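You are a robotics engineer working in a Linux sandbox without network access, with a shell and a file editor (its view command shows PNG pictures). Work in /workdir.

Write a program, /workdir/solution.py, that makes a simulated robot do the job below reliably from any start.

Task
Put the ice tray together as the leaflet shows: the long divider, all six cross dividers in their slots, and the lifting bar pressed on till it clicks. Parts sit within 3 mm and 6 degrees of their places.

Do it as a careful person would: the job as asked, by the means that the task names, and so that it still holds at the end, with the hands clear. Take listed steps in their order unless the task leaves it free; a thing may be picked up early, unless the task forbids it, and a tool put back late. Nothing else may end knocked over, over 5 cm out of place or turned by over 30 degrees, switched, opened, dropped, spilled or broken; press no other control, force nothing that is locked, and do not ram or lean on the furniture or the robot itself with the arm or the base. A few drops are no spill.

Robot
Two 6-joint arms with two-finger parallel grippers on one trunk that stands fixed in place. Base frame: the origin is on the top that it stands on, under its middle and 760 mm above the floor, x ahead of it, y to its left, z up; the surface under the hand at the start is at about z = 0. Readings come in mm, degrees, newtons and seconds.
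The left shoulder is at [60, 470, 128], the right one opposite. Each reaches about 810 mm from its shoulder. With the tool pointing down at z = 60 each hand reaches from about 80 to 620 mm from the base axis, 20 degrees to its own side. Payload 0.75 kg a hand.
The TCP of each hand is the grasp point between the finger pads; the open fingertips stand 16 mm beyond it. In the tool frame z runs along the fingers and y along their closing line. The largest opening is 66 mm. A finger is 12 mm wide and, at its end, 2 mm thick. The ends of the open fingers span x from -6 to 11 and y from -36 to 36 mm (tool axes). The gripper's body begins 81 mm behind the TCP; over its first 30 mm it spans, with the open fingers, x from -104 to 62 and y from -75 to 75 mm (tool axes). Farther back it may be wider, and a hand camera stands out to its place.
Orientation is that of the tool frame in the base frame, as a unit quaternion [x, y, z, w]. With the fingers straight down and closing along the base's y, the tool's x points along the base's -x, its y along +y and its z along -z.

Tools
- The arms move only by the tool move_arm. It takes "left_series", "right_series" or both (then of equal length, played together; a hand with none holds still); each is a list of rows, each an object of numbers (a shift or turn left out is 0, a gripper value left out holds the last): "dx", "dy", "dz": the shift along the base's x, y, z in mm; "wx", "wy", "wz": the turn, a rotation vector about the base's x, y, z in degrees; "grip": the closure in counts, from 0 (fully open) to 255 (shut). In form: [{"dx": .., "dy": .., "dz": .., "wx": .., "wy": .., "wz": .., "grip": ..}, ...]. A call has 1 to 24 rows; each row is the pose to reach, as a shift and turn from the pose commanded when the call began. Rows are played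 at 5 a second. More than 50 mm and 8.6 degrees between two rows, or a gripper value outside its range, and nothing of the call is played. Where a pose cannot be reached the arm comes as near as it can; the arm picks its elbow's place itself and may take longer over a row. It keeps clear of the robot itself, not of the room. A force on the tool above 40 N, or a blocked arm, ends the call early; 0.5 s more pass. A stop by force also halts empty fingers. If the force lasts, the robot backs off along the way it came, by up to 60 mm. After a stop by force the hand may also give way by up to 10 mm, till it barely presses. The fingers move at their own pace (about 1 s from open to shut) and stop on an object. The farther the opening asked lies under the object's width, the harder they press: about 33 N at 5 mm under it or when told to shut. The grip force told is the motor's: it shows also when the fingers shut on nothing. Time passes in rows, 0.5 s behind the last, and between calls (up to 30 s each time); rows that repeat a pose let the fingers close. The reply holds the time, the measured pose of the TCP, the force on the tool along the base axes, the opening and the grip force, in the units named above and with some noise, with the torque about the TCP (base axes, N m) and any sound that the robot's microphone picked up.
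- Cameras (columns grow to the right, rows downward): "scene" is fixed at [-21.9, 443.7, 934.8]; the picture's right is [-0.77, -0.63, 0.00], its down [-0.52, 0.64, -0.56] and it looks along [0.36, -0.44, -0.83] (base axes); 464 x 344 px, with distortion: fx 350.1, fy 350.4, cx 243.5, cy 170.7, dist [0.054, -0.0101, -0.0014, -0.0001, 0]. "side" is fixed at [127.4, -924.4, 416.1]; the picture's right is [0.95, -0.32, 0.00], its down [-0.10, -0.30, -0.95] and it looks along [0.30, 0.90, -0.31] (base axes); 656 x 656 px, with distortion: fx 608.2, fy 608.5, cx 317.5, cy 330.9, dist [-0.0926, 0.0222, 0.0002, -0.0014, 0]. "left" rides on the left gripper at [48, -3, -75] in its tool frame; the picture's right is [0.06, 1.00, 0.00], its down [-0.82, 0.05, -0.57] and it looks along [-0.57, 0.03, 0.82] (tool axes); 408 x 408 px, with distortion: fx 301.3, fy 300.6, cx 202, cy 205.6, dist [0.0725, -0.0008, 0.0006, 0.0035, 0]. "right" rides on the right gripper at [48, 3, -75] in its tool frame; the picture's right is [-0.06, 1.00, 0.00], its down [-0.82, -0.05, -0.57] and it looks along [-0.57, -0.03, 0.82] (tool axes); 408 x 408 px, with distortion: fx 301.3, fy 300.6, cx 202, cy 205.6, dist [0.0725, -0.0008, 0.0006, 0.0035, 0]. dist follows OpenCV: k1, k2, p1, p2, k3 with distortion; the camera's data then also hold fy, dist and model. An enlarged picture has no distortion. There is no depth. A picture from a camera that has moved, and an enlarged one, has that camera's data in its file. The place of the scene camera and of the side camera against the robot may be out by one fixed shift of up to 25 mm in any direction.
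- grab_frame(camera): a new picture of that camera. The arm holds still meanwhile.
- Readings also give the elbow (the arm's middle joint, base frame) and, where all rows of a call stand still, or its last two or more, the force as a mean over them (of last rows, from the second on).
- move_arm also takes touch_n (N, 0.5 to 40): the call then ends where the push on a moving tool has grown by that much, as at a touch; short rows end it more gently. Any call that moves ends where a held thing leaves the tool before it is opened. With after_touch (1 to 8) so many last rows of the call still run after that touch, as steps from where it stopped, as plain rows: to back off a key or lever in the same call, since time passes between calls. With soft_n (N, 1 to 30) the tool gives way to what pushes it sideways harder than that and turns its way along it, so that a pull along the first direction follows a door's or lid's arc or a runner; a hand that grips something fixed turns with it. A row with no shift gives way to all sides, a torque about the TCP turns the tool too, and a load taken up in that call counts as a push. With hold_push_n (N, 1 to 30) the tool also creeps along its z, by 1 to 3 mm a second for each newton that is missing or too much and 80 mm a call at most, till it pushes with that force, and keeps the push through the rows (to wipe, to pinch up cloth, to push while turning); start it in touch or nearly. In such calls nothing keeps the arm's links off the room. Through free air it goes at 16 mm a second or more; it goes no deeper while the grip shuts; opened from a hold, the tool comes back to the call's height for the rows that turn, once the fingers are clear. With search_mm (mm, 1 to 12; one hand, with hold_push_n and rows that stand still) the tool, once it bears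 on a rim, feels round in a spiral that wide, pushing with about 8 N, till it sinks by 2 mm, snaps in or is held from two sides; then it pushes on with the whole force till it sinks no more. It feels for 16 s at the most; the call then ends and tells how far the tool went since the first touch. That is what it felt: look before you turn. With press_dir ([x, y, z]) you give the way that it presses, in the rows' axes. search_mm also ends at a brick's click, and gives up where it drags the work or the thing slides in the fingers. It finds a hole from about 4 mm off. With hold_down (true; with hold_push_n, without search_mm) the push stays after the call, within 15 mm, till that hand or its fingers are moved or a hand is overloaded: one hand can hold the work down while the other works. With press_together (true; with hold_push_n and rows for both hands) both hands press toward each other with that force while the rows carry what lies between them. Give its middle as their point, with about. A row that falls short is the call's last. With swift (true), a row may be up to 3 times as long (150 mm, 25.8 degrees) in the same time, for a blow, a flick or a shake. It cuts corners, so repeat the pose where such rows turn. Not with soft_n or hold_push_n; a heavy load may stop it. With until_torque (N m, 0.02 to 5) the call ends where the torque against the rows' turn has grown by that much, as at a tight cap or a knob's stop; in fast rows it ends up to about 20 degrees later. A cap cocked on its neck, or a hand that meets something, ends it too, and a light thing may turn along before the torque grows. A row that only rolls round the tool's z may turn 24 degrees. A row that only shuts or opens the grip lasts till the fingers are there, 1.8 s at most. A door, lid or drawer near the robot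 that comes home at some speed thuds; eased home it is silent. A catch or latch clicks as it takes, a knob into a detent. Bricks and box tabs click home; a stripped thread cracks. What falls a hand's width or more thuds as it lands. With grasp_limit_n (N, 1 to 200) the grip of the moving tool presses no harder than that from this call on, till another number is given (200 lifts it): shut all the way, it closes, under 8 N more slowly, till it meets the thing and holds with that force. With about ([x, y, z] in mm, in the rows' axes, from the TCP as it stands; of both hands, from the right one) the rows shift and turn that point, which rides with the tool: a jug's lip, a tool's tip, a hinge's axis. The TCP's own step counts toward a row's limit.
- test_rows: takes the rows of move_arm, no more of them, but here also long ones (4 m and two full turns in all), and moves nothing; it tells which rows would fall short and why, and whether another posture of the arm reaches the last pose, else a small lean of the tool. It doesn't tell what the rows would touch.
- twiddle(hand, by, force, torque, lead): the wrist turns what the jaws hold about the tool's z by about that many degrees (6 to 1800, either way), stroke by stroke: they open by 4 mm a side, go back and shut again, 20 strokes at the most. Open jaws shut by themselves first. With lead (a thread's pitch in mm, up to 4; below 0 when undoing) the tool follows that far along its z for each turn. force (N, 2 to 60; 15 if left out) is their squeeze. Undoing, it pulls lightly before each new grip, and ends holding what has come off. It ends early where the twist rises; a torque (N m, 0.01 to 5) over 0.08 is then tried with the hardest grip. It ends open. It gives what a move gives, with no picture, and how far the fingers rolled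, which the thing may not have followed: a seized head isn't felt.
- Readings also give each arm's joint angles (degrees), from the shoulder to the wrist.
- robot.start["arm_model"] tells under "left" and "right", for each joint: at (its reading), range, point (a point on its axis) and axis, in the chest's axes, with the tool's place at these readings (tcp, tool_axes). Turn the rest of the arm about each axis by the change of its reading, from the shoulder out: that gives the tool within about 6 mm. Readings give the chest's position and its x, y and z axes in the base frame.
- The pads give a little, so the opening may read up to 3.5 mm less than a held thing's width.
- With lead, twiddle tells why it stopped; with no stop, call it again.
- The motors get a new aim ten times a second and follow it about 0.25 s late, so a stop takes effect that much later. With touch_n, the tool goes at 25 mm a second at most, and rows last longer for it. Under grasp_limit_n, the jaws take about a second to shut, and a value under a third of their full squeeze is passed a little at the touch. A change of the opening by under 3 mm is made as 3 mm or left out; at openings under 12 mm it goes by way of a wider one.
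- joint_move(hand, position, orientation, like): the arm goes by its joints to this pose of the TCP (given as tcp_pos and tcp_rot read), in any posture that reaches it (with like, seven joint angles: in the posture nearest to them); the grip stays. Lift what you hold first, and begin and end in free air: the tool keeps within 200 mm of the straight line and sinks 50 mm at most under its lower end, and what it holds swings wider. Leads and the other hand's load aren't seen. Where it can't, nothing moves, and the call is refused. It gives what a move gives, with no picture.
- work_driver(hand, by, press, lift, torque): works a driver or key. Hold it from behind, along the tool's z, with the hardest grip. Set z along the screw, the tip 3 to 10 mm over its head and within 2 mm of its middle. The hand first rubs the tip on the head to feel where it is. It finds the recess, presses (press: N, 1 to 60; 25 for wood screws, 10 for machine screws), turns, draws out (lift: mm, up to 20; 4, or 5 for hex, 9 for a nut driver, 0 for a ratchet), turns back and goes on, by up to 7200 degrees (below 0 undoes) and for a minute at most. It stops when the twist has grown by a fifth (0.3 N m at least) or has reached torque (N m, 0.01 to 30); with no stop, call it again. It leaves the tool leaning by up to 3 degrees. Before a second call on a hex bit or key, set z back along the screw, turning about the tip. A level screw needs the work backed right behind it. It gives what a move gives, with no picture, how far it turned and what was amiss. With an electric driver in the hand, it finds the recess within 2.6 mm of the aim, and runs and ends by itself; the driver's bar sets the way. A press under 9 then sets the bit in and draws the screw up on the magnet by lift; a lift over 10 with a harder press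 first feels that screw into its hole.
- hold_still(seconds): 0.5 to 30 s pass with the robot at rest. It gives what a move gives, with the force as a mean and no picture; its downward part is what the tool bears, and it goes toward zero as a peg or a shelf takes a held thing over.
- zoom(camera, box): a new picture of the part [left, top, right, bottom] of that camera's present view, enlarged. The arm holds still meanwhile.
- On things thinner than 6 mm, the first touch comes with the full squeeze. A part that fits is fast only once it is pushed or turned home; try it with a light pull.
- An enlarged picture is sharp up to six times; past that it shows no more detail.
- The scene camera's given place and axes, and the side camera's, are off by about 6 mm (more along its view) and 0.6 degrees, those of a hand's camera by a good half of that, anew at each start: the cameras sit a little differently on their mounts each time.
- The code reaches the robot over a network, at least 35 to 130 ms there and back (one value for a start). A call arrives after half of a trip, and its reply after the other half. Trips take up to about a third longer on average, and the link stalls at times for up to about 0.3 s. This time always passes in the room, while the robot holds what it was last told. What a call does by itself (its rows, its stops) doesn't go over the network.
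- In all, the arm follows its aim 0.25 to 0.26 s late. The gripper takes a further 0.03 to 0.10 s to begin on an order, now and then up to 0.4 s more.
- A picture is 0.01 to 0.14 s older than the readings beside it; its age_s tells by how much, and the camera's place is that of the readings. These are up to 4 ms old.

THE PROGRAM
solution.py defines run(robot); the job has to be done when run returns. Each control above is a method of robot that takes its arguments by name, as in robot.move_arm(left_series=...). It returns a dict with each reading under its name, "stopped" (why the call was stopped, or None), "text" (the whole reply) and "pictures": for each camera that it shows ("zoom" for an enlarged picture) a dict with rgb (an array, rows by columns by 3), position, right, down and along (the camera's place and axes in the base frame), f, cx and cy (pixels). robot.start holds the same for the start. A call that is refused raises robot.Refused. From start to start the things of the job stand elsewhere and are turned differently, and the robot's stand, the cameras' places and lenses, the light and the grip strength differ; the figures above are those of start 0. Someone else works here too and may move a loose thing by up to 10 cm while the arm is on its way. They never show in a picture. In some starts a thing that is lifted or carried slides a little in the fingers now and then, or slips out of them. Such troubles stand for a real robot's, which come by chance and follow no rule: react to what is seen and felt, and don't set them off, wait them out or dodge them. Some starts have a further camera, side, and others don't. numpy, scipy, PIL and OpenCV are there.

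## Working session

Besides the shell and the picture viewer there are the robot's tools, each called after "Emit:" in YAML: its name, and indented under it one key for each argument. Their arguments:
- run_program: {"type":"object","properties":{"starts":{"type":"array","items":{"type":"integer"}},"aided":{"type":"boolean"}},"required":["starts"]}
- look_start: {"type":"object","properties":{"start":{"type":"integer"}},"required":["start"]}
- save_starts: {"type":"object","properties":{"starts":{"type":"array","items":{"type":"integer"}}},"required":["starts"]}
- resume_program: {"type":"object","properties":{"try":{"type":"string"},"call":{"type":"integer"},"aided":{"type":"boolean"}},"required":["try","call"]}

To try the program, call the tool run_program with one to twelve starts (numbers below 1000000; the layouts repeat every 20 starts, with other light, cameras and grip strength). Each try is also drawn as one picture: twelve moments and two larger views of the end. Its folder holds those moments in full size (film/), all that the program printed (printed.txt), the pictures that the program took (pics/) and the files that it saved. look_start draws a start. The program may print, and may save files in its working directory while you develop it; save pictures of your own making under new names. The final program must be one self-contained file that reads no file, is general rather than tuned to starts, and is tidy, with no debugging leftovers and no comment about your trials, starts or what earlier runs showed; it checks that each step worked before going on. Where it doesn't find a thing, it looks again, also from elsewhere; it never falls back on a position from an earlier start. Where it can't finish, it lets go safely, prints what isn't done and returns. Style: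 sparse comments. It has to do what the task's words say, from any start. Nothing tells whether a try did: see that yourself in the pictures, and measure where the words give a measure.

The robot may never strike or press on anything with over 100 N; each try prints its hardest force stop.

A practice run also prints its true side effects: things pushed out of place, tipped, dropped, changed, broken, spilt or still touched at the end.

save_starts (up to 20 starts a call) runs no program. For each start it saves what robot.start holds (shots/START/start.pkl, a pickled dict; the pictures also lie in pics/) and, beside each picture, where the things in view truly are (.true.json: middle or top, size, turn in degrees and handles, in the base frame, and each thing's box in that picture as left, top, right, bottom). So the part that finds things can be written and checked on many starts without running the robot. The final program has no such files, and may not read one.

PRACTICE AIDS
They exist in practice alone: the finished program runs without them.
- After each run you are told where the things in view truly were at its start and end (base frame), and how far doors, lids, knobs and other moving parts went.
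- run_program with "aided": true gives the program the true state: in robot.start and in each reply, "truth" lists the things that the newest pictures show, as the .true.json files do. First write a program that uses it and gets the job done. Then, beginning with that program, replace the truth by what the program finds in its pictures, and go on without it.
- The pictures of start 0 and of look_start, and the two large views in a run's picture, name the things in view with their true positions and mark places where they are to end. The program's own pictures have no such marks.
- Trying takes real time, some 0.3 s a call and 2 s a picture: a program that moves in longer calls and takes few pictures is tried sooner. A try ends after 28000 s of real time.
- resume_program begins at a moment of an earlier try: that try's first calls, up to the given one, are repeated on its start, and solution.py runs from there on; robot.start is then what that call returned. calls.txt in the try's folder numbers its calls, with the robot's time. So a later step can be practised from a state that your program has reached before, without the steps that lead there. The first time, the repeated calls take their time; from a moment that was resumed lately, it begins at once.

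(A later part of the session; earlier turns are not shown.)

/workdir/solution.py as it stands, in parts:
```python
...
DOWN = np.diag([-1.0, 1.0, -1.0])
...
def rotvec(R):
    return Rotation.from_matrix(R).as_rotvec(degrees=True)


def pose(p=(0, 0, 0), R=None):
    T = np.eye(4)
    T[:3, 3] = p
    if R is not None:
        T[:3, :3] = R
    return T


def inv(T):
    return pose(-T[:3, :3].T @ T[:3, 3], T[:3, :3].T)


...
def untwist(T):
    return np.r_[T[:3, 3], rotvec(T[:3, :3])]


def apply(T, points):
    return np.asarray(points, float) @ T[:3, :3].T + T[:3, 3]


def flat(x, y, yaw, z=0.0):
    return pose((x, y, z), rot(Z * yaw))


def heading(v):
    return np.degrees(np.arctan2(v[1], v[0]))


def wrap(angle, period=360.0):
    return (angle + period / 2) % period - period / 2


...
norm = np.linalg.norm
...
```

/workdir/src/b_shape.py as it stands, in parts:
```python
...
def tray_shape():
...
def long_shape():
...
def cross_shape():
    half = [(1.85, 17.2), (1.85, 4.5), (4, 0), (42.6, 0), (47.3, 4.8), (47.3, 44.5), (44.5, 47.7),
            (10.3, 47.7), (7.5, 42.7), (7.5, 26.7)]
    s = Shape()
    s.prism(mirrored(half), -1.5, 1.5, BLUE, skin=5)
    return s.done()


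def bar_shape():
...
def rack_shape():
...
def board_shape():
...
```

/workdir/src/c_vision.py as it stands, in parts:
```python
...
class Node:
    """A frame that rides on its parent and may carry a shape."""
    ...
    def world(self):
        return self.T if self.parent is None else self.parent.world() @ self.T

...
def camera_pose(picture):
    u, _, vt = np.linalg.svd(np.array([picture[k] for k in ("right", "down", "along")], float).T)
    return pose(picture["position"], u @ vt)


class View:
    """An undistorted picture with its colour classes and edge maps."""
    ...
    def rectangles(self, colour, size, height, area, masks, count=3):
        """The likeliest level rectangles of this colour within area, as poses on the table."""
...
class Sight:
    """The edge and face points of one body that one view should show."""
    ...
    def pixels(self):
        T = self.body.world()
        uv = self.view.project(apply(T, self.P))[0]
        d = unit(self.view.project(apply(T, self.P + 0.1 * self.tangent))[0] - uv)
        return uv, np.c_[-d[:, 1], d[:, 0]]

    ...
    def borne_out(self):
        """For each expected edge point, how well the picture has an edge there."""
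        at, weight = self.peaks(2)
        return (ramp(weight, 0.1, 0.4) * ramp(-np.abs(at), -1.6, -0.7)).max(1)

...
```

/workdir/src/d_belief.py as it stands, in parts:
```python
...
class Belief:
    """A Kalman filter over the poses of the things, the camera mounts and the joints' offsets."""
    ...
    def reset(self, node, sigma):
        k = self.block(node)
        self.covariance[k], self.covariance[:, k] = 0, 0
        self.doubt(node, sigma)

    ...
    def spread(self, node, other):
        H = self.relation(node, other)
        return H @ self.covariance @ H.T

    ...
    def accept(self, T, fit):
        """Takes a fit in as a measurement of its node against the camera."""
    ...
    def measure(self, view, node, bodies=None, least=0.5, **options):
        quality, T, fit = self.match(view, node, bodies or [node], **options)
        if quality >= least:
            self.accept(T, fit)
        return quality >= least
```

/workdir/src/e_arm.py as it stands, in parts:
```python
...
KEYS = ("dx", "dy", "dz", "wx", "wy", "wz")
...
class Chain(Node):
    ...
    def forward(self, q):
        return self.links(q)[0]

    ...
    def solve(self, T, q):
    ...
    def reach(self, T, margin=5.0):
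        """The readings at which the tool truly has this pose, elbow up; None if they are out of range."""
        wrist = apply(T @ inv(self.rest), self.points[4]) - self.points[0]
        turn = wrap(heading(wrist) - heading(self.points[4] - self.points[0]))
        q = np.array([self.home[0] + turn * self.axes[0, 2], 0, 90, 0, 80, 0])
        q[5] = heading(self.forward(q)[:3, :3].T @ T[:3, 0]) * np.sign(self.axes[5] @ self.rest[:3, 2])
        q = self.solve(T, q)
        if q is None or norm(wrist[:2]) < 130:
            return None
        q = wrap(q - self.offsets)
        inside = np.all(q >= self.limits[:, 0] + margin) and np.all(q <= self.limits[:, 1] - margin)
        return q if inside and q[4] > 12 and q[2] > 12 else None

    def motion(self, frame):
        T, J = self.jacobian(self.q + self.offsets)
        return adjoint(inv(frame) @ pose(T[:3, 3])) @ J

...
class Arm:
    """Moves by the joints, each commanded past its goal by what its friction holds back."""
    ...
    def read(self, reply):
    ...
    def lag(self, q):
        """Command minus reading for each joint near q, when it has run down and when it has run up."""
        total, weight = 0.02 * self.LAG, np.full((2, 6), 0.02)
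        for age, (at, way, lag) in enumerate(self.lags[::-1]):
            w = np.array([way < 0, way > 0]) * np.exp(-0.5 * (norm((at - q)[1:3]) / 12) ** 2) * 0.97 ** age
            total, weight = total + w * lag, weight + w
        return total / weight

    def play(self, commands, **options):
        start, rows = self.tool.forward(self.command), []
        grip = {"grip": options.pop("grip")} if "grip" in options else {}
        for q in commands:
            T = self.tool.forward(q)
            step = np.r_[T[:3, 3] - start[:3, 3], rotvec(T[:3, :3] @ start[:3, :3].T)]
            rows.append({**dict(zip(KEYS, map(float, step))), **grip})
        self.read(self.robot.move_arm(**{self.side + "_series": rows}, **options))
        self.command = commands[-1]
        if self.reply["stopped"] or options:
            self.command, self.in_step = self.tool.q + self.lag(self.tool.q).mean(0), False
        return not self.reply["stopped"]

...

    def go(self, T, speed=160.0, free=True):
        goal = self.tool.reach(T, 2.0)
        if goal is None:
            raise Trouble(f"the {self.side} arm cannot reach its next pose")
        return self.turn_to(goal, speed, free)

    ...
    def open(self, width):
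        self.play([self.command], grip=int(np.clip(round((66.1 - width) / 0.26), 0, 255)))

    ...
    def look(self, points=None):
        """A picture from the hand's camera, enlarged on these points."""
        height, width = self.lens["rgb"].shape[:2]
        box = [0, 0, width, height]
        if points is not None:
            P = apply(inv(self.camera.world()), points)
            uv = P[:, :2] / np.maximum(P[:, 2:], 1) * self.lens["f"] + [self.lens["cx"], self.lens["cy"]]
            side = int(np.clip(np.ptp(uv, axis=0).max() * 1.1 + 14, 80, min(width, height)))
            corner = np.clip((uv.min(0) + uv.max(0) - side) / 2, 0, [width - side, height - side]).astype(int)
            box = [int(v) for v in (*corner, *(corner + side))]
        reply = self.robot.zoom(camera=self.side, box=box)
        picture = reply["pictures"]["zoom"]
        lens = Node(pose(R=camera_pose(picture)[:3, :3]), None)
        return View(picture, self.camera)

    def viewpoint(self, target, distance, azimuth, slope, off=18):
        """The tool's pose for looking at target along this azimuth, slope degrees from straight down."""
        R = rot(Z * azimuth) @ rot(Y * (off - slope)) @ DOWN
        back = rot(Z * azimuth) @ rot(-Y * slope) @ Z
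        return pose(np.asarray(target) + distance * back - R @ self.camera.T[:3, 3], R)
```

```bash
cd /workdir; ls runs/008_start17/pics; cat runs/008_start17/calls.txt | cut -c1-200 | head -50; cat runs/008_start17/printed.txt | cut -c1-250 | tail -40; cat shots/0/pics/000_scene.true.json | head -c 2500; ls shots/0 shots/0/pics
```

```text
000_left.json
000_left.png
000_right.json
000_right.png
000_scene.json
000_scene.png
000_side.json
000_side.png
003_zoom.json
003_zoom.png
004_zoom.json
004_zoom.png
005_zoom.json
005_zoom.png
008_zoom.json
008_zoom.png
009_zoom.json
009_zoom.png
010_zoom.json
010_zoom.png
012_zoom.json
012_zoom.png
013_zoom.json
013_zoom.png
014_zoom.json
014_zoom.png
017_zoom.json
017_zoom.png
018_zoom.json
018_zoom.png
019_zoom.json
019_zoom.png
021_zoom.json
021_zoom.png
022_zoom.json
022_zoom.png
023_zoom.json
023_zoom.png
026_zoom.json
026_zoom.png
027_zoom.json
027_zoom.png
028_zoom.json
028_zoom.png
030_zoom.json
030_zoom.png
031_zoom.json
031_zoom.png
032_zoom.json
032_zoom.png
036_zoom.json
036_zoom.png
037_zoom.json
037_zoom.png
038_zoom.json
038_zoom.png
040_zoom.json
040_zoom.png
041_zoom.json
041_zoom.png
042_zoom.json
042_zoom.png
045_zoom.json
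045_zoom.png
046_zoom.json
046_zoom.png
047_zoom.json
047_zoom.png
049_zoom.json
049_zoom.png
050_zoom.json
050_zoom.png
051_zoom.json
051_zoom.png
054_zoom.json
054_zoom.png
055_zoom.json
055_zoom.png
056_zoom.json
056_zoom.png
058_zoom.json
058_zoom.png
059_zoom.json
059_zoom.png
060_zoom.json
060_zoom.png
064_zoom.json
064_zoom.png
065_zoom.json
065_zoom.png
066_zoom.json
066_zoom.png
068_zoom.json
068_zoom.png
069_zoom.json
069_zoom.png
070_zoom.json
070_zoom.png
072_zoom.json
072_zoom.png
074_zoom.json
074_zoom.png
075_zoom.json
075_zoom.png
077_zoom.json
077_zoom.png
078_zoom.json
078_zoom.png
079_zoom.json
079_zoom.png
082_zoom.json
082_zoom.png
083_zoom.json
083_zoom.png
084_zoom.json
084_zoom.png
086_zoom.json
086_zoom.png
087_zoom.json
087_zoom.png
088_zoom.json
088_zoom.png
1 1.8 s move_arm
2 2.8 s move_arm
3 3.0 s zoom
4 3.1 s zoom
5 3.2 s zoom
6 5.2 s move_arm
7 5.4 s zoom
8 5.5 s zoom
9 5.6 s zoom
10 7.9 s move_arm
11 8.0 s zoom
12 8.1 s zoom
13 8.2 s zoom
14 10.7 s move_arm
15 10.8 s zoom
16 10.9 s zoom
17 11.0 s zoom
18 13.3 s move_arm
19 13.4 s zoom
20 13.5 s zoom
21 13.6 s zoom
22 16.1 s move_arm
23 16.2 s zoom
24 16.3 s zoom
25 16.5 s zoom
26 19.7 s move_arm
27 19.9 s zoom
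28 20.0 s zoom
29 20.1 s zoom
30 21.9 s move_arm
31 23.8 s move_arm
32 23.9 s zoom
33 24.0 s zoom
34 24.1 s zoom
35 26.4 s move_arm
36 26.5 s zoom
37 26.6 s zoom
38 26.7 s zoom
39 27.9 s move_arm
40 28.1 s zoom
41 28.2 s zoom
42 28.3 s zoom
43 29.8 s move_arm
44 29.9 s zoom
45 30.0 s zoom
46 30.1 s zoom
47 34.4 s move_arm
48 34.5 s zoom
49 34.6 s zoom
50 34.7 s zoom
tray right 3
tray right 3
tray right 3
tray right 3
tray right 3
tray right 3
tray right 3
board right 3
board right 3
board right 3
board right 3
board right 3
board right 3
rack left 3
rack left 3
rack left 3
rack left 3
rack left 3
rack left 3
{"time_s": 0.0, "things": [{"name": "ice tray", "centre": [314.0, 22.0, 18.0], "size": [246.0, 102.0, 36.0], "yaw": -86.0, "tilt": 0, "foot_top_z": [0.0, 36.0], "box": [207, 152, 282, 232]}, {"name": "long divider", "centre": [334.0, -292.0, 31.0], "size": [239.0, 3.0, 42.0], "yaw": -92.0, "tilt": 0, "foot_top_z": [10.0, 52.0], "box": [278, 105, 321, 142]}, {"name": "cross divider", "centre": [308.0, 405.0, 34.0], "size": [95.0, 3.0, 48.0], "yaw": 0.0, "tilt": 0, "foot_top_z": [10.0, 58.0], "box": [137, 280, 163, 308]}, {"name": "cross divider", "centre": [308.0, 367.0, 34.0], "size": [95.0, 3.0, 48.0], "yaw": 0.0, "tilt": 0, "foot_top_z": [10.0, 58.0], "box": [144, 265, 175, 295]}, {"name": "cross divider", "centre": [308.0, 329.0, 34.0], "size": [95.0, 3.0, 48.0], "yaw": 0.0, "tilt": 0, "foot_top_z": [10.0, 58.0], "box": [156, 253, 186, 283]}, {"name": "cross divider", "centre": [308.0, 291.0, 34.0], "size": [95.0, 3.0, 48.0], "yaw": 0.0, "tilt": 0, "foot_top_z": [10.0, 58.0], "box": [167, 242, 196, 271]}, {"name": "cross divider", "centre": [308.0, 253.0, 34.0], "size": [95.0, 3.0, 48.0], "yaw": 0.0, "tilt": 0, "foot_top_z": [10.0, 58.0], "box": [178, 232, 206, 260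]}, {"name": "cross divider", "centre": [308.0, 215.0, 34.0], "size": [95.0, 3.0, 48.0], "yaw": 0.0, "tilt": 0, "foot_top_z": [10.0, 58.0], "box": [188, 221, 216, 249]}, {"name": "lifting bar", "centre": [274.0, -290.0, 34.0], "size": [216.0, 12.0, 36.0], "yaw": -92.0, "tilt": 0, "foot_top_z": [16.0, 52.0], "box": [293, 114, 335, 155]}, {"name": "divider rack", "centre": [308.0, 310.0, 11.0], "size": [240.0, 120.0, 22.0], "yaw": -90.0, "tilt": 0, "foot_top_z": [0.0, 22.0], "box": [136, 221, 225, 312]}, {"name": "crisper box", "centre": [475.0, 606.0, 86.0], "size": [200.0, 400.0, 170.0], "yaw": -90.0, "tilt": 0, "foot_top_z": [0.0, 173.0], "box": [-4, 214, 117, 356]}, {"name": "nutcracker lever", "centre": [667.0, 462.0, 200.0], "handles": [[684.0, 462.0, 296.0]], "moves": "turns", "axis": [0.0, 1.0, 0.0], "pivot": [639.0, 462.0, 45.0], "now": 100.0, "shut_open": [0.0, 100.0], "box": [-2, 178, 51, 232]}, {"name": "coffee mill crank", "centre": [650.0, 36.0, 237.0], "handles": [[650.0, 18.0, 260.0]], "moves": "turns", "axis": [0.0, 1.0, 0.0], "pivot": [650.0, 68.0, 170.0], "now": 0.0, "shut_open": [0.0, 360.0], "box": [138, 67, 162, 111]}, {"name": "drying board", "centre": [304.0, -291.0, 11.0], "size": [260.0, 120.0, 22.0], "yaw": -92.0, "tilt": 0, "foot_top_z": [0.0, 22.0], "box": [269, 106,shots/0:
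pics
start.pkl

shots/0/pics:
000_left.json
000_left.png
000_left.true.json
000_right.json
000_right.png
000_right.true.json
000_scene.json
000_scene.png
000_scene.true.json
000_side.json
000_side.png
000_side.true.json
```

View /workdir/runs/008_start17/film.png

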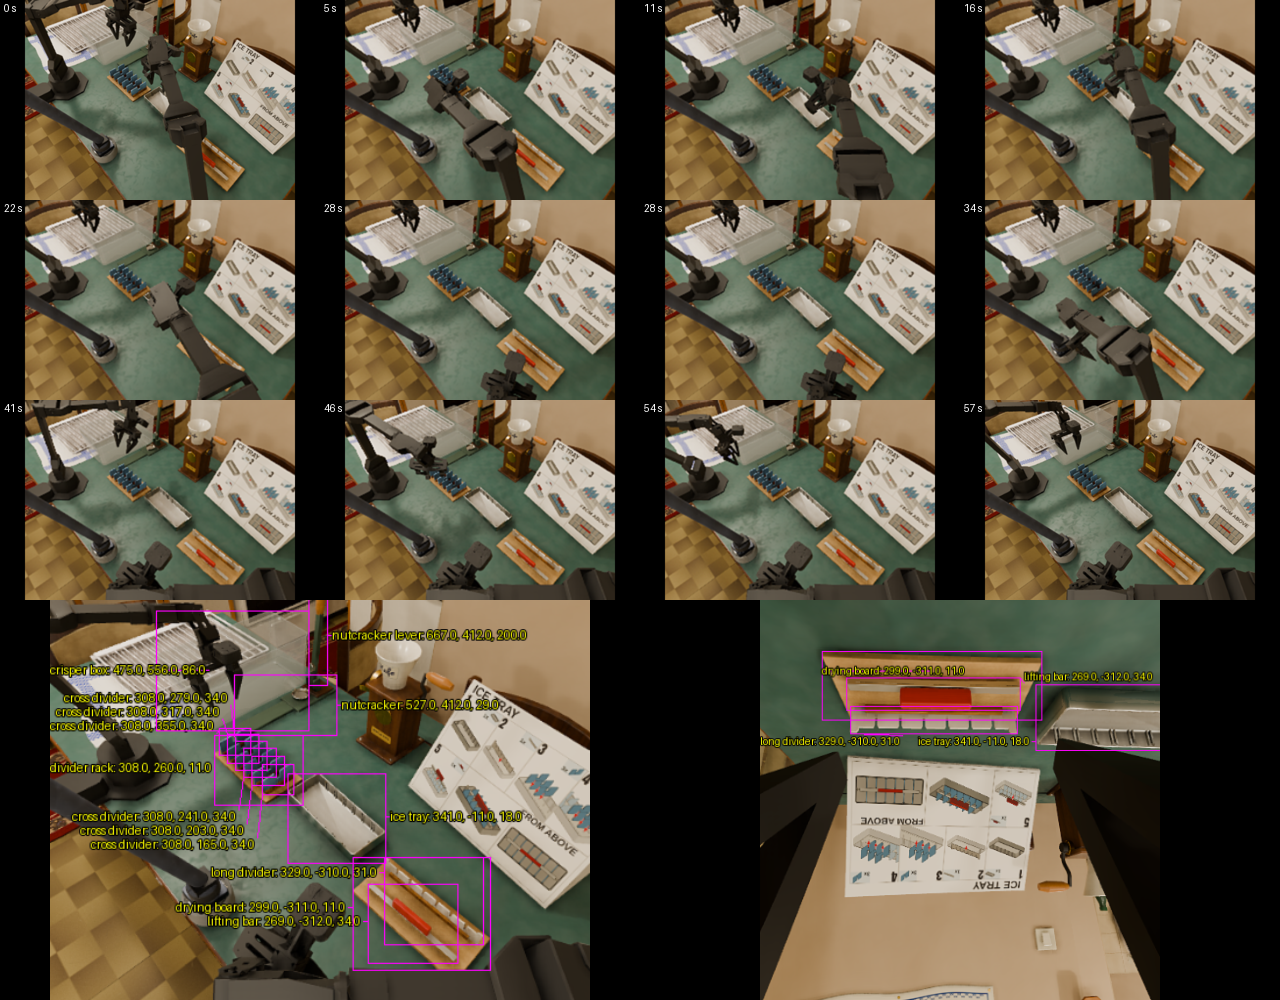

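```bash
cd /workdir; cat > /tmp/s.py <<'E'
import pickle,numpy as np
for s in range(0,40,3):
    d=pickle.load(open(f'shots/{s}/start.pkl','rb'))
    print(s,d['left_tcp_pos'],d['right_tcp_pos'],d['right_tcp_rot'],d['chest position'],list(d['pictures']),d['pictures']['left']['rgb'].shape,round(d['pictures']['left']['f']))
d=pickle.load(open(f'shots/0/start.pkl','rb'))
print(d.keys()); print(d['arm_model']); print(d['pictures']['left'].keys())
E
python3 /tmp/s.py
```

```text
0 [352.6, 397.6, 298.7] [290.0, 1.2, 213.0] [-0.001, 1.0, -0.007, -0.004] [0.0, 0.0, 128.0] ['scene', 'right', 'left', 'side'] (408, 408, 3) 301
3 [360.2, 212.5, 217.5] [351.3, -47.4, 215.1] [0.0, 1.0, -0.006, -0.004] [0.1, -0.0, 128.1] ['scene', 'right', 'left', 'side'] (408, 408, 3) 301
6 [301.0, 377.9, 244.4] [395.7, -469.8, 205.1] [-0.003, 1.0, -0.001, -0.004] [-0.0, 0.1, 127.8] ['scene', 'right', 'left', 'side'] (408, 408, 3) 301
9 [373.2, 348.9, 238.8] [352.8, -36.1, 213.2] [-0.001, 1.0, -0.007, -0.004] [-0.0, -0.2, 128.0] ['scene', 'right', 'left', 'side'] (408, 408, 3) 301
12 [339.9, 244.1, 272.2] [288.6, -26.5, 215.6] [0.0, 1.0, -0.005, -0.003] [-0.1, 0.0, 128.0] ['scene', 'right', 'left', 'side'] (408, 408, 3) 301
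15 [351.7, 227.2, 240.7] [343.4, -86.1, 215.6] [0.0, 1.0, -0.005, -0.003] [0.2, 0.1, 128.0] ['scene', 'right', 'left', 'side'] (408, 408, 3) 301
18 [365.1, 316.3, 258.6] [287.1, -39.2, 248.7] [-0.001, 1.0, -0.005, -0.004] [0.0, -0.1, 127.9] ['scene', 'right', 'left', 'side'] (408, 408, 3) 301
21 [298.7, 190.8, 266.6] [289.7, -16.9, 215.3] [0.0, 1.0, -0.006, -0.004] [-0.1, 0.1, 128.0] ['scene', 'right', 'left', 'side'] (408, 408, 3) 301
24 [345.1, 236.7, 265.2] [290.3, -8.2, 215.1] [0.0, 1.0, -0.006, -0.003] [0.1, 0.0, 128.0] ['scene', 'right', 'left', 'side'] (408, 408, 3) 301
27 [281.4, 214.8, 293.2] [341.4, -93.9, 215.1] [0.0, 1.0, -0.005, -0.004] [-0.1, -0.1, 128.1] ['scene', 'right', 'left', 'side'] (408, 408, 3) 301
30 [371.0, 267.1, 217.5] [288.0, -40.2, 259.1] [-0.001, 1.0, -0.006, -0.003] [0.1, -0.1, 127.8] ['scene', 'right', 'left', 'side'] (408, 408, 3) 301
33 [307.5, 177.1, 283.3] [288.6, -32.9, 259.4] [-0.001, 1.0, -0.007, -0.004] [0.2, 0.1, 128.1] ['scene', 'right', 'left', 'side'] (408, 408, 3) 301
36 [290.8, 202.9, 309.8] [286.9, -45.1, 259.4] [-0.001, 1.0, -0.006, -0.003] [0.0, 0.0, 128.0] ['scene', 'right', 'left', 'side'] (408, 408, 3) 301
39 [325.8, 263.1, 268.7] [346.7, -71.3, 215.4] [-0.001, 1.0, -0.005, -0.004] [0.1, -0.1, 128.1] ['scene', 'right', 'left', 'side'] (408, 408, 3) 301
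dict_keys(['stopped', 'text', 'clock', 'left_tcp_pos', 'left_tcp_rot', 'left_contact_force', 'left_moment', 'left_finger_gap', 'left_grip_force', 'left_joint angles', 'left_elbow', 'right_tcp_pos', 'right_tcp_rot', 'right_contact_force', 'right_moment', 'right_finger_gap', 'right_grip_force', 'right_joint angles', 'right_elbow', 'chest position', 'chest axes', 'pictures', 'arm_model'])
{'left': {'at': [13.85, -9.38, 0.0, 86.95, 0.04, 102.92, 13.77], 'range': [[-175.0, 175.0], [-104.0, 70.0], [0.0, 0.0], [2.0, 178.0], [-175.0, 175.0], [-105.0, 126.0], [-175.0, 175.0]], 'point': [[60.0, 470.0, -48.0], [60.0, 470.0, 0.0], [60.0, 470.0, 0.0], [69.6, 467.6, 305.7], [259.2, 420.9, 348.8], [354.0, 397.5, 370.3], [353.1, 397.7, 265.6]], 'axis': [[0.0, 0.0, -1.0], [0.2394, 0.9709, 0.0], [0.0, 0.0, 0.0], [0.2394, 0.9709, 0.0], [-0.9482, 0.2338, -0.2152], [0.2395, 0.9709, -0.0007], [0.0085, -0.0014, 1.0]], 'slides': [False, False, False, False, False, False, False], 'tcp': [352.4, 397.8, 170.6], 'tool_axes': [[-1.0, 0.0008, 0.0077], [0.0008, 1.0, 0.0014], [-0.0077, 0.0014, -1.0]]}, 'right': {'at': [63.94, 42.23, 0.0, 27.76, 0.18, 110.97, 63.82], 'range': [[-175.0, 175.0], [-104.0, 70.0], [0.0, 0.0], [2.0, 178.0], [-175.0, 175.0], [-105.0, 126.0], [-175.0, 175.0]], 'point': [[60.0, -470.0, -48.0], [60.0, -470.0, 0.0], [60.0, -470.0, 0.0], [167.9, -249.3, 182.2], [250.5, -80.4, 250.6], [291.8, 4.0, 284.8], [290.7, 2.5, 180.1]], 'axis': [[0.0, 0.0, 1.0], [-0.8983, 0.4393, 0.0], [0.0, 0.0, 0.0], [-0.8983, 0.4393, 0.0], [0.4128, 0.8441, 0.3423], [-0.8988, 0.4383, 0.003], [-0.01, -0.0137, -0.9999]], 'slides': [False, False, False, False, False, False, False], 'tcp': [289.9, 1.2, 85.1], 'tool_axes': [[-1.0, -0.0024, 0.0092], [-0.0025, 0.9999, -0.0136], [-0.0092, -0.0137, -0.9999]]}}
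dict_keys(['position', 'right', 'down', 'along', 'f', 'cx', 'cy', 'fy', 'dist', 'model', 'age_s', 'rgb'])
```

```bash
cd /workdir; python3 - <<'E'
s=open('src/e_arm.py').read()
a=s.index("    def play(self"); b=s.index("    def go(self")
new='''    def play(self, commands, grip=None, **options):
        """Runs through these joint commands; False if the arm was stopped."""
        path = [self.command]
        for q in commands:
            step = untwist(inv(self.tool.forward(path[-1])) @ self.tool.forward(q))
            path += list(np.linspace(path[-1], q, 2 + int(max(norm(step[:3]) / 45, norm(step[3:]) / 7.8)))[1:])
        for k in range(1, len(path), 24):
            start, rows = self.tool.forward(self.command), []
            for T in map(self.tool.forward, path[k:k + 24]):
                step = np.r_[T[:3, 3] - start[:3, 3], rotvec(T[:3, :3] @ start[:3, :3].T)]
                rows.append(dict(zip(KEYS, map(float, step)), **({} if grip is None else {"grip": grip})))
            self.read(self.robot.move_arm(**{self.side + "_series": rows}, **options))
            self.command = path[k:k + 24][-1]
            if self.reply["stopped"] or options:
                self.command, self.in_step = self.tool.q + self.lag(self.tool.q).mean(0), False
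            if self.reply["stopped"]:
                return False
        return True

    def resume(self):
        """In free air: makes the command known again after a stop."""
        if not self.in_step:
            T = self.tool.forward(self.command)
            self.read(self.robot.joint_move(hand=self.side, position=T[:3, 3].tolist(),
                                            orientation=Rotation.from_matrix(T[:3, :3]).as_quat().tolist(),
                                            like=np.insert(self.command, 2, 0).tolist()))
            self.in_step = not self.reply["stopped"]

    def line(self, goal, speed):
        """Readings along a straight way of the tool, eased at both ends."""
        tool, start = self.tool, self.tool.q
        first, last = tool.forward(start)[:3, 3], tool.forward(goal)[:3, 3]
        poses = [tool.forward(q) for q in np.linspace(start, goal, 9)]
        turn = 8 * max(norm(untwist(inv(a) @ b)[3:]) for a, b in zip(poses, poses[1:]))
        count = 1 + int(max(norm(last - first) / (0.2 * speed), turn / 7.5))
        times = np.arange(count + 1) / count
        if count > 3:
            times = np.r_[0, 0.35 / count, times[1:-1], 1 - 0.35 / count, 1]
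        plain = start + np.outer(times, goal - start)
        path = [tool.solve(pose(first + (last - first) * t, tool.forward(q)[:3, :3]), q) for t, q in zip(times, plain)]
        return np.array(path) if all(q is not None and tool.allows(q, 1.0) for q in path) else plain

    def turn_to(self, goal, speed=160.0, free=True):
        path = self.line(goal, speed)
        moving = np.ptp(path, axis=0) > self.STILL
        path[:, ~moving] = path[0, ~moving]
        ways = np.sign(np.diff(path, axis=0))
        lags = np.array([self.lag(q) for q in path])
        commands = path + lags.mean(1) + np.vstack([ways[:1], ways]) * (lags[:, 1] - lags[:, 0]) / 2
        if not self.play(commands):
            return False
        if free and self.in_step:
            way = ways[-1]
            origin = np.where(way > 0, path.min(0), path.max(0))
            moved = (self.tool.q - origin) * way > 2 * self.STILL
            stuck = ~moved & ((goal - origin) * way > 4 * self.STILL)
            self.lags.append((self.tool.q, way * (moved | stuck), self.command - self.tool.q + 0.3 * way * stuck))
        return True

'''
s=s[:a]+new+s[b:]
s=s.replace('''        q = wrap(q - self.offsets)
        inside = np.all(q >= self.limits[:, 0] + margin) and np.all(q <= self.limits[:, 1] - margin)
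        return q if inside and q[4] > 12 and q[2] > 12 else None
''','''        q = wrap(q - self.offsets)
        return q if self.allows(q, margin) else None

    def allows(self, q, margin):
        inside = np.all(q >= self.limits[:, 0] + margin) and np.all(q <= self.limits[:, 1] - margin)
        return inside and min(q[2], q[4]) > 8 + margin
''')
s=s.replace('''        reply = self.robot.zoom(camera=self.side, box=box)
        picture = reply["pictures"]["zoom"]
        lens = Node(pose(R=camera_pose(picture)[:3, :3]), None)
        return View(picture, self.camera)
''','''        reply = self.robot.zoom(camera=self.side, box=box)
        if self.side + "_tcp_pos" in reply:
            self.read(reply)
        return View(reply["pictures"]["zoom"], self.camera)
''')
open('src/e_arm.py','w').write(s)
E
cat > src/f_job.py <<'E'
# ---------------------------------------------------------------- the job

TURNED = flat(0, 0, 180)


def corners(T, low, high):
    return apply(T, np.stack(np.meshgrid(*zip(low, high)), -1).reshape(-1, 3))


class Part(Node):
    """A piece to be fitted: its size, where the fingertips take it, and its place in the tray."""

    def __init__(self, name, shape, size, hold, depth, opening, place=None):
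        super().__init__(shape=shape, name=name)
        self.size, self.hold, self.depth, self.opening, self.place = np.array(size), hold, depth, opening, place

    def outline(self):
        return corners(self.world(), self.size * [-0.5, -0.5, 0], self.size * [0.5, 0.5, 1])

    def grasps(self):
        """The tool's poses in the part's frame."""
        G = pose((-self.hold, 0, self.size[2] - self.depth + 16), DOWN)
        return [G, TURNED @ G]


class Job:
    def __init__(self, robot):
        self.belief = Belief()
        self.left, self.right = (Arm(robot, side, self.belief) for side in ("left", "right"))
        self.tray = Node(shape=tray_shape(), name="tray")
        self.rack = Node(shape=rack_shape(), name="rack")
        self.board = Node(shape=board_shape(), name="board")
        self.long = Part("long divider", long_shape(), (239, 3, 42), -3.2, 25, 36, flat(0, 0, 0, FLOOR))
        self.bar = Part("lifting bar", bar_shape(), (216, 12, 36), -3.2, 17, 44, flat(0, 0, 0, 32))
        shape = cross_shape()
        self.crosses = [Part("cross divider", shape, (95, 3, 47.7), 16, 22, 36) for _ in RACK_SLOTS]
        self.long.T, self.long.parent = flat(0, 30, 0, 10), self.board
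        for cross, x in zip(self.crosses, RACK_SLOTS):
            cross.T, cross.parent = flat(x, 0, 90, 10), self.rack
        self.fitted = []

    def other(self, arm):
        return self.left if arm is self.right else self.right

    def load(self, node):
        """A thing and the parts that stand in it."""
        return [node] + [p for p in self.crosses + [self.long, self.bar] if p.parent is node]

    def find(self, view, node, colour, size, height, area, turns=(0,)):
        """Looks all over a picture for a thing that stands on the table."""
        belief, best = self.belief, (0.0, None, None)
        masks = self.left.bodies + self.right.bodies
        for guess in view.rectangles(colour, size, height, area, masks):
            for turn in turns:
                node.T = guess @ flat(0, 0, turn)
                belief.reset(node, [7, 7, 0.3, 0.05, 0.05, 3])
                found = belief.match(view, node, self.load(node), tries=2)
                if found[0] > best[0]:
                    best = found + (node.T,)
            if best[0] > 0.7:
                break
        if best[0] < 0.5:
            return False
        node.T = best[3]
        belief.accept(*best[1:3])
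        belief.scene += [b for b in self.load(node) if b not in belief.scene]
        return True

    def survey(self):
        for arm in (self.left, self.right):
            arm.resume()
            self.belief.measure(arm.look(), arm.jaws, arm.fingers)
        self.right.go(self.right.viewpoint((280, -310, 0), 400, 0, 20, 20))
        self.left.go(self.left.viewpoint((280, 270, 0), 400, 0, 20, 20))
        self.find(self.right.look(), self.board, WOOD, (260, 120), 10, (120, 450, -480, -130), (0, 180))
        self.find(self.left.look(), self.rack, WOOD, (240, 120), 10, (120, 450, 100, 450))
        for arm, azimuth in ((self.right, 70), (self.left, -70)):
            arm.go(arm.viewpoint((305, 10, 20), 420, azimuth, 38, 20))
        self.find(self.right.look(), self.tray, PALE, (243, 99), 34, (140, 470, -170, 190))
        self.belief.measure(self.left.look(corners(self.tray.T, (-140, -70, 0), (140, 70, 40))), self.tray)


def run(robot):
    job = Job(robot)
    job.survey()
E
cat > src/z_debug.py <<'E'


# ---------------------------------------------------------------- DEBUG
import time, pickle, traceback
np.set_printoptions(precision=1, suppress=True, linewidth=200)
_log = open("log.txt", "w")
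_state = {"n": 0, "call": 0, "clock": 0, "truth": {}, "job": None}


def log(*a):
    print(f"[{_state['call']:3d} {_state['clock']:5.1f}]", *a, file=_log, flush=True)


def draw(view, bodies, scene):
    im = (255 * (view.rgb[..., ::-1] / 255.) ** 0.7).astype(np.uint8)
    k = 2
    im = cv2.resize(im, None, fx=k, fy=k, interpolation=cv2.INTER_CUBIC)
    for b in bodies:
        s = Sight(view, b, scene, 700)
        if len(s.P) < 1:
            continue
        uv, _ = s.pixels()
        for p, o in zip(uv, s.borne_out() > 0.5):
            cv2.circle(im, tuple(((p + .5) * k - .5).round().astype(int)), 1, (0, 255, 0) if o else (255, 0, 255), -1)
    return im


_match = Belief.match


def match(self, view, node, bodies, **o):
    t = time.process_time()
    q, T, fit = _match(self, view, node, bodies, **o)
    _state["n"] += 1
    sig = np.sqrt(np.diag(self.spread(node, view.camera)))
    job = _state["job"]
    cam = "L" if view.camera is job.left.camera else "R"
    log(f"m{_state['n']:03d} {cam} {node.name or 'jaws':8.8s} q={q:.2f} d={untwist(inv(node.T) @ T)} s={sig} t={time.process_time() - t:.1f}")
    if PICS:
        old, node.T = node.T, T
        im = draw(view, bodies, self.scene + [b for b in bodies if b not in self.scene])
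        node.T = old
        cv2.putText(im, f"m{_state['n']:03d} {cam} {node.name} {q:.2f}", (5, 25), 0, 0.8, (0, 255, 255), 2)
        cv2.imwrite(f"m{_state['n']:03d}.jpg", im, [cv2.IMWRITE_JPEG_QUALITY, 88])
    return q, T, fit


Belief.match = match


class Spy:
    def __init__(self, robot):
        self._r, self.start, self.Refused = robot, robot.start, robot.Refused

    def __getattr__(self, name):
        f = getattr(self._r, name)

        def call(**k):
            r = f(**k)
            _state["call"] += 1
            _state["clock"] = r.get("clock", _state["clock"])
            if r.get("stopped"):
                log("STOPPED", name, r["stopped"])
            for line in r.get("text", "").split("\n"):
                if any(w in line.lower() for w in ("sound", "click", "thud", "heard")):
                    log("SOUND", line[:200])
            if _state["call"] == 1 or (name == "zoom" and "z" not in _state):
                _state["z"] = name == "zoom" or None
                if not _state["z"]:
                    del _state["z"]
                log("KEYS", name, list(r))
            return r
        return call


_init = Job.__init__


def init(self, robot):
    _state["job"] = self
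    _init(self, robot)


Job.__init__ = init


def traced(cls, name):
    f = getattr(cls, name)

    def g(self, *a, **k):
        log(">", name, *[getattr(x, "name", None) or getattr(x, "side", "") for x in a])
        return f(self, *a, **k)
    setattr(cls, name, g)


for _n in TRACE:
    if hasattr(Job, _n):
        traced(Job, _n)
_run = run


def run(robot):
    try:
        _run(Spy(robot))
    except Exception:
        log(traceback.format_exc())
        print(traceback.format_exc()[-600:])
    job = _state["job"]
    for n in (job.tray, job.rack, job.board):
        log(n.name, n.world()[:3, 3], round(heading(n.world()[:3, 0]), 1))
    for a in (job.left, job.right):
        log(a.side, "offsets", a.tool.offsets)
    log("cpu", time.process_time())
E
cat > build.py <<'E'
import sys,glob
mode=sys.argv[1] if len(sys.argv)>1 else 'debug'
parts=[open(f).read().rstrip('\n')+'\n' for f in sorted(glob.glob('/workdir/src/[a-y]_*.py'))]
s='\n\n'.join(parts)
if mode!='final':
    s+="\nPICS = %s\nTRACE = %r\n"%(mode=='debug',['survey','pick','insert','install','hand_over','press','check','search','relocate','watch_from'])+open('/workdir/src/z_debug.py').read()
else:
    s=''.join(l for l in s.splitlines(True) if not l.strip().startswith('log('))
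open('/workdir/solution.py','w').write(s)
compile(s,'solution.py','exec'); print(len(s.splitlines()),'lines')
E
cat > m.py <<'E'
# m.py run_folder ncols size n1 n2 ...  -> /tmp/m.png
import sys,cv2,numpy as np,glob
d=glob.glob('/workdir/runs/'+sys.argv[1]+'*')[0] if not sys.argv[1][-1].isdigit() or '_' not in sys.argv[1] else '/workdir/runs/'+sys.argv[1]
n,size=int(sys.argv[2]),int(sys.argv[3]); ims=[]
for a in sys.argv[4:]:
    if a[0]=='p': f=glob.glob(f'{d}/pics/{int(a[1:]):03d}_*.png')[0]
    elif a[0]=='f': f=sorted(glob.glob(f'{d}/film/*.png'))[int(a[1:])]
    else: f=glob.glob(f'{d}/**/m{int(a):03d}.jpg',recursive=True)[0]
    im=cv2.imread(f)
    if a[0]=='p': im=(255*(im/255.)**.7).astype(np.uint8)
    k=size/max(im.shape[:2]); ims.append(cv2.resize(im,None,fx=k,fy=k,interpolation=cv2.INTER_AREA if k<1 else cv2.INTER_CUBIC))
h=max(i.shape[0] for i in ims); w=max(i.shape[1] for i in ims)
W=np.zeros((h*((len(ims)+n-1)//n),w*n,3),np.uint8)
for i,im in enumerate(ims): W[(i//n)*h:(i//n)*h+im.shape[0],(i%n)*w:(i%n)*w+im.shape[1]]=im
cv2.imwrite('/tmp/m.png',W)
E
python3 build.py
```

```text
1038 lines
```

Emit:
run_program:
  starts: [0,17]

```text
start 0: the program ran to its end; ended at 18 s after 12 calls; force stops 0; side effects: none; picture: runs/011_start0/film.png
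truly, at the start (base frame, mm): ice tray middle [314.0, 22.0, 18.0], turned -86.0 degrees; long divider middle [334.0, -292.0, 31.0], turned -92.0 degrees; cross divider middle [308.0, 405.0, 34.0], turned 0.0 degrees; cross divider middle [308.0, 367.0, 34.0], turned 0.0 degrees; cross divider middle [308.0, 329.0, 34.0], turned 0.0 degrees; cross divider middle [308.0, 291.0, 34.0], turned 0.0 degrees; cross divider middle [308.0, 253.0, 34.0], turned 0.0 degrees; cross divider middle [308.0, 215.0, 34.0], turned 0.0 degrees; lifting bar middle [274.0, -290.0, 34.0], turned -92.0 degrees; divider rack middle [308.0, 310.0, 11.0], turned -90.0 degrees; crisper box middle [475.0, 606.0, 86.0], turned -90.0 degrees; nutcracker lever middle [667.0, 462.0, 200.0], turned to 100.0 degrees (shut 0.0, open 100.0); coffee mill crank middle [650.0, 36.0, 237.0], turned to 0.0 degrees (shut 0.0, open 360.0); drying board middle [304.0, -291.0, 11.0], turned -92.0 degrees; nutcracker middle [527.0, 462.0, 29.0], turned -90.0 degrees
truly, at the end (base frame, mm): ice tray middle [314.0, 22.0, 18.0], turned -86.0 degrees; long divider middle [334.0, -292.0, 31.0], turned -92.0 degrees; cross divider middle [308.0, 405.0, 34.0], turned 0.0 degrees; cross divider middle [308.0, 367.0, 34.0], turned 0.0 degrees; cross divider middle [308.0, 329.0, 34.0], turned 0.0 degrees; cross divider middle [308.0, 291.0, 34.0], turned 0.0 degrees; cross divider middle [308.0, 253.0, 34.0], turned 0.0 degrees; cross divider middle [308.0, 215.0, 34.0], turned 0.0 degrees; lifting bar middle [274.0, -290.0, 34.0], turned -92.0 degrees; divider rack middle [308.0, 310.0, 11.0], turned -90.0 degrees; drying board middle [304.0, -291.0, 11.0], turned -92.0 degrees; coffee mill crank middle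 [650.0, 36.0, 237.0], turned to 0.0 degrees (shut 0.0, open 360.0)
truly, parts that move: nutcracker lever turns from 0 (shut) to 100 (open) degrees: 100 at the start, 100 to 100 on the way, 100 at the end; coffee mill crank turns from 0 (shut) to 360 (open) degrees: 0 at the start, 0 to 0 on the way, 0 at the end

start 17: the program ran to its end; ended at 18 s after 12 calls; force stops 0; side effects: none; picture: runs/011_start17/film.png
truly, at the start (base frame, mm): ice tray middle [341.0, -11.0, 18.0], turned 87.0 degrees; long divider middle [329.0, -310.0, 31.0], turned -88.0 degrees; cross divider middle [308.0, 355.0, 34.0], turned 0.0 degrees; cross divider middle [308.0, 317.0, 34.0], turned 0.0 degrees; cross divider middle [308.0, 279.0, 34.0], turned 0.0 degrees; cross divider middle [308.0, 241.0, 34.0], turned 0.0 degrees; cross divider middle [308.0, 203.0, 34.0], turned 0.0 degrees; cross divider middle [308.0, 165.0, 34.0], turned 0.0 degrees; lifting bar middle [269.0, -312.0, 34.0], turned -88.0 degrees; divider rack middle [308.0, 260.0, 11.0], turned -90.0 degrees; drying board middle [299.0, -311.0, 11.0], turned -88.0 degrees; coffee mill crank middle [650.0, -14.0, 237.0], turned to 0.0 degrees (shut 0.0, open 360.0); nutcracker lever middle [667.0, 412.0, 200.0], turned to 100.0 degrees (shut 0.0, open 100.0); ice tray leaflet middle [624.0, -281.0, 133.0], turned -98.0 degrees
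truly, at the end (base frame, mm): ice tray middle [341.0, -11.0, 18.0], turned 87.0 degrees; long divider middle [329.0, -310.0, 31.0], turned -88.0 degrees; cross divider middle [308.0, 355.0, 34.0], turned 0.0 degrees; cross divider middle [308.0, 317.0, 34.0], turned 0.0 degrees; cross divider middle [308.0, 279.0, 34.0], turned 0.0 degrees; cross divider middle [308.0, 241.0, 34.0], turned 0.0 degrees; cross divider middle [308.0, 203.0, 34.0], turned 0.0 degrees; cross divider middle [308.0, 165.0, 34.0], turned 0.0 degrees; lifting bar middle [269.0, -312.0, 34.0], turned -88.0 degrees; divider rack middle [308.0, 260.0, 11.0], turned -90.0 degrees; drying board middle [299.0, -311.0, 11.0], turned -88.0 degrees; coffee mill crank middle [650.0, -14.0, 237.0], turned to 0.0 degrees (shut 0.0, open 360.0); ice tray leaflet middle [624.0, -281.0, 133.0], turned -98.0 degrees
truly, parts that move: coffee mill crank turns from 0 (shut) to 360 (open) degrees: 0 at the start, 0 to 0 on the way, 0 at the end; nutcracker lever turns from 0 (shut) to 100 (open) degrees: 100 at the start, 100 to 100 on the way, 100 at the end
```

```bash
cd /workdir; ls runs/011_start0; cat runs/011_start*/log.txt | cut -c1-330
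```

```text
calls.txt
film
film.png
log.txt
m001.jpg
m002.jpg
m003.jpg
m004.jpg
m005.jpg
m006.jpg
m007.jpg
pics
printed.txt
solution.py
[  0   0.0] > survey
[  1   0.8] KEYS joint_move ['stopped', 'text', 'clock', 'left_tcp_pos', 'left_tcp_rot', 'left_contact_force', 'left_moment', 'left_finger_gap', 'left_grip_force', 'left_joint angles', 'left_elbow', 'right_tcp_pos', 'right_tcp_rot', 'right_contact_force', 'right_moment', 'right_finger_gap', 'right_grip_force', 'right_joint angle
[  2   0.8] KEYS zoom ['stopped', 'text', '1.03 times; it has an f, cx and cy of its own', 'pictures']
[  2   0.8] m001 L jaws     q=0.98 d=[ 1.2  1.2  4.2 -0.1  0.3 -0.5] s=[3.  3.  3.  0.4 0.4 0.3] t=0.2
[  4   2.0] m002 R jaws     q=0.94 d=[ 1.4  0.2  5.7  0.1  0.3 -0.4] s=[3.  3.  3.  0.4 0.4 0.4] t=0.2
[  7   8.3] m003 R board    q=0.53 d=[ -3.9  -4.  -12.8   2.2   0.   -0.9] s=[21.2 19.9 10.   2.2  2.4  4.1] t=0.5
[  7   8.3] m004 R board    q=0.80 d=[ 1.8  0.7 -3.4 -3.6  1.8 -0.2] s=[21.2 19.9 10.   2.2  2.4  4.1] t=0.2
[  8   8.3] m005 L rack     q=0.77 d=[ 2.6  0.   5.1 -2.1  0.   0.4] s=[22.2 19.5 10.   2.2  2.4  4.1] t=1.3
[ 11  17.5] m006 R tray     q=0.86 d=[-3.2  4.8  6.7 -0.7  0.2 -0.8] s=[ 9.2 10.6  4.1  0.7  0.6  3.5] t=0.3
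[ 12  17.5] m007 L tray     q=0.92 d=[  4.4 -11.2  -1.1  -0.3  -0.1   1.2] s=[6.6 9.6 3.8 0.7 0.5 1.9] t=0.5
[ 12  17.5] tray [302.9  14.8   0.1] 93.1
[ 12  17.5] rack [303.9 301.2  -0. ] 89.1
[ 12  17.5] board [ 300.1 -291.3   -0.1] -93.4
[ 12  17.5] left offsets [ 0.1  0.5 -0.4  1.9  1.  -0.9]
[ 12  17.5] right offsets [ 2.   0.8  0.1 -3.6 -1.2 -0.9]
[ 12  17.5] cpu 4.928256181
[  0   0.0] > survey
[  1   0.9] KEYS joint_move ['stopped', 'text', 'clock', 'left_tcp_pos', 'left_tcp_rot', 'left_contact_force', 'left_moment', 'left_finger_gap', 'left_grip_force', 'left_joint angles', 'left_elbow', 'right_tcp_pos', 'right_tcp_rot', 'right_contact_force', 'right_moment', 'right_finger_gap', 'right_grip_force', 'right_joint angle
[  2   0.9] KEYS zoom ['stopped', 'text', '1.03 times; it has an f, cx and cy of its own', 'pictures']
[  2   0.9] m001 L jaws     q=0.97 d=[-0.2 -1.5  3.8 -0.   0.   0.2] s=[3.  3.  3.  0.4 0.3 0.3] t=0.2
[  4   2.2] m002 R jaws     q=0.97 d=[ 2.  -3.  -7.3  0.6  0.2  0.2] s=[3.  3.  3.  0.4 0.4 0.4] t=0.2
[  7   8.0] m003 R board    q=0.51 d=[-0.2 -0.   0.8 -1.4 -0.2  2.4] s=[22.2 19.8 10.   2.2  2.4  4.1] t=0.5
[  7   8.0] m004 R board    q=0.84 d=[ 0.2 -0.9  2.6  0.8 -0.   2.2] s=[22.2 19.8 10.   2.2  2.4  4.1] t=0.2
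[  8   8.0] m005 L rack     q=0.79 d=[-1.6  0.1  5.9 -2.5  1.  -2.6] s=[22.  19.9 11.1  2.2  2.4  4.1] t=1.5
[ 11  17.5] m006 R tray     q=0.83 d=[-5.   2.6 -1.2 -1.8  1.   2.1] s=[ 9.  10.8  4.1  0.7  0.5  3.5] t=0.4
[ 12  17.5] m007 L tray     q=0.70 d=[ 6.9 11.2  1.7  0.2 -0.4  7.2] s=[7.3 9.2 4.1 0.7 0.5 1.9] t=0.8
[ 12  17.5] tray [327.2 -17.7   0.1] 83.3
[ 12  17.5] rack [303.6 244.9  -0.1] 85.8
[ 12  17.5] board [ 291.7 -314.9   -0. ] -93.2
[ 12  17.5] left offsets [-1.4  0.9 -0.4  2.2  1.7 -2.6]
[ 12  17.5] right offsets [ 0.1 -0.3  0.4  2.1  0.3  0.5]
[ 12  17.5] cpu 5.488324283
```

```bash
cd /workdir; python3 m.py 011_start17 3 600 1 4 5 6 7 f11
```

```text
(no output)
```

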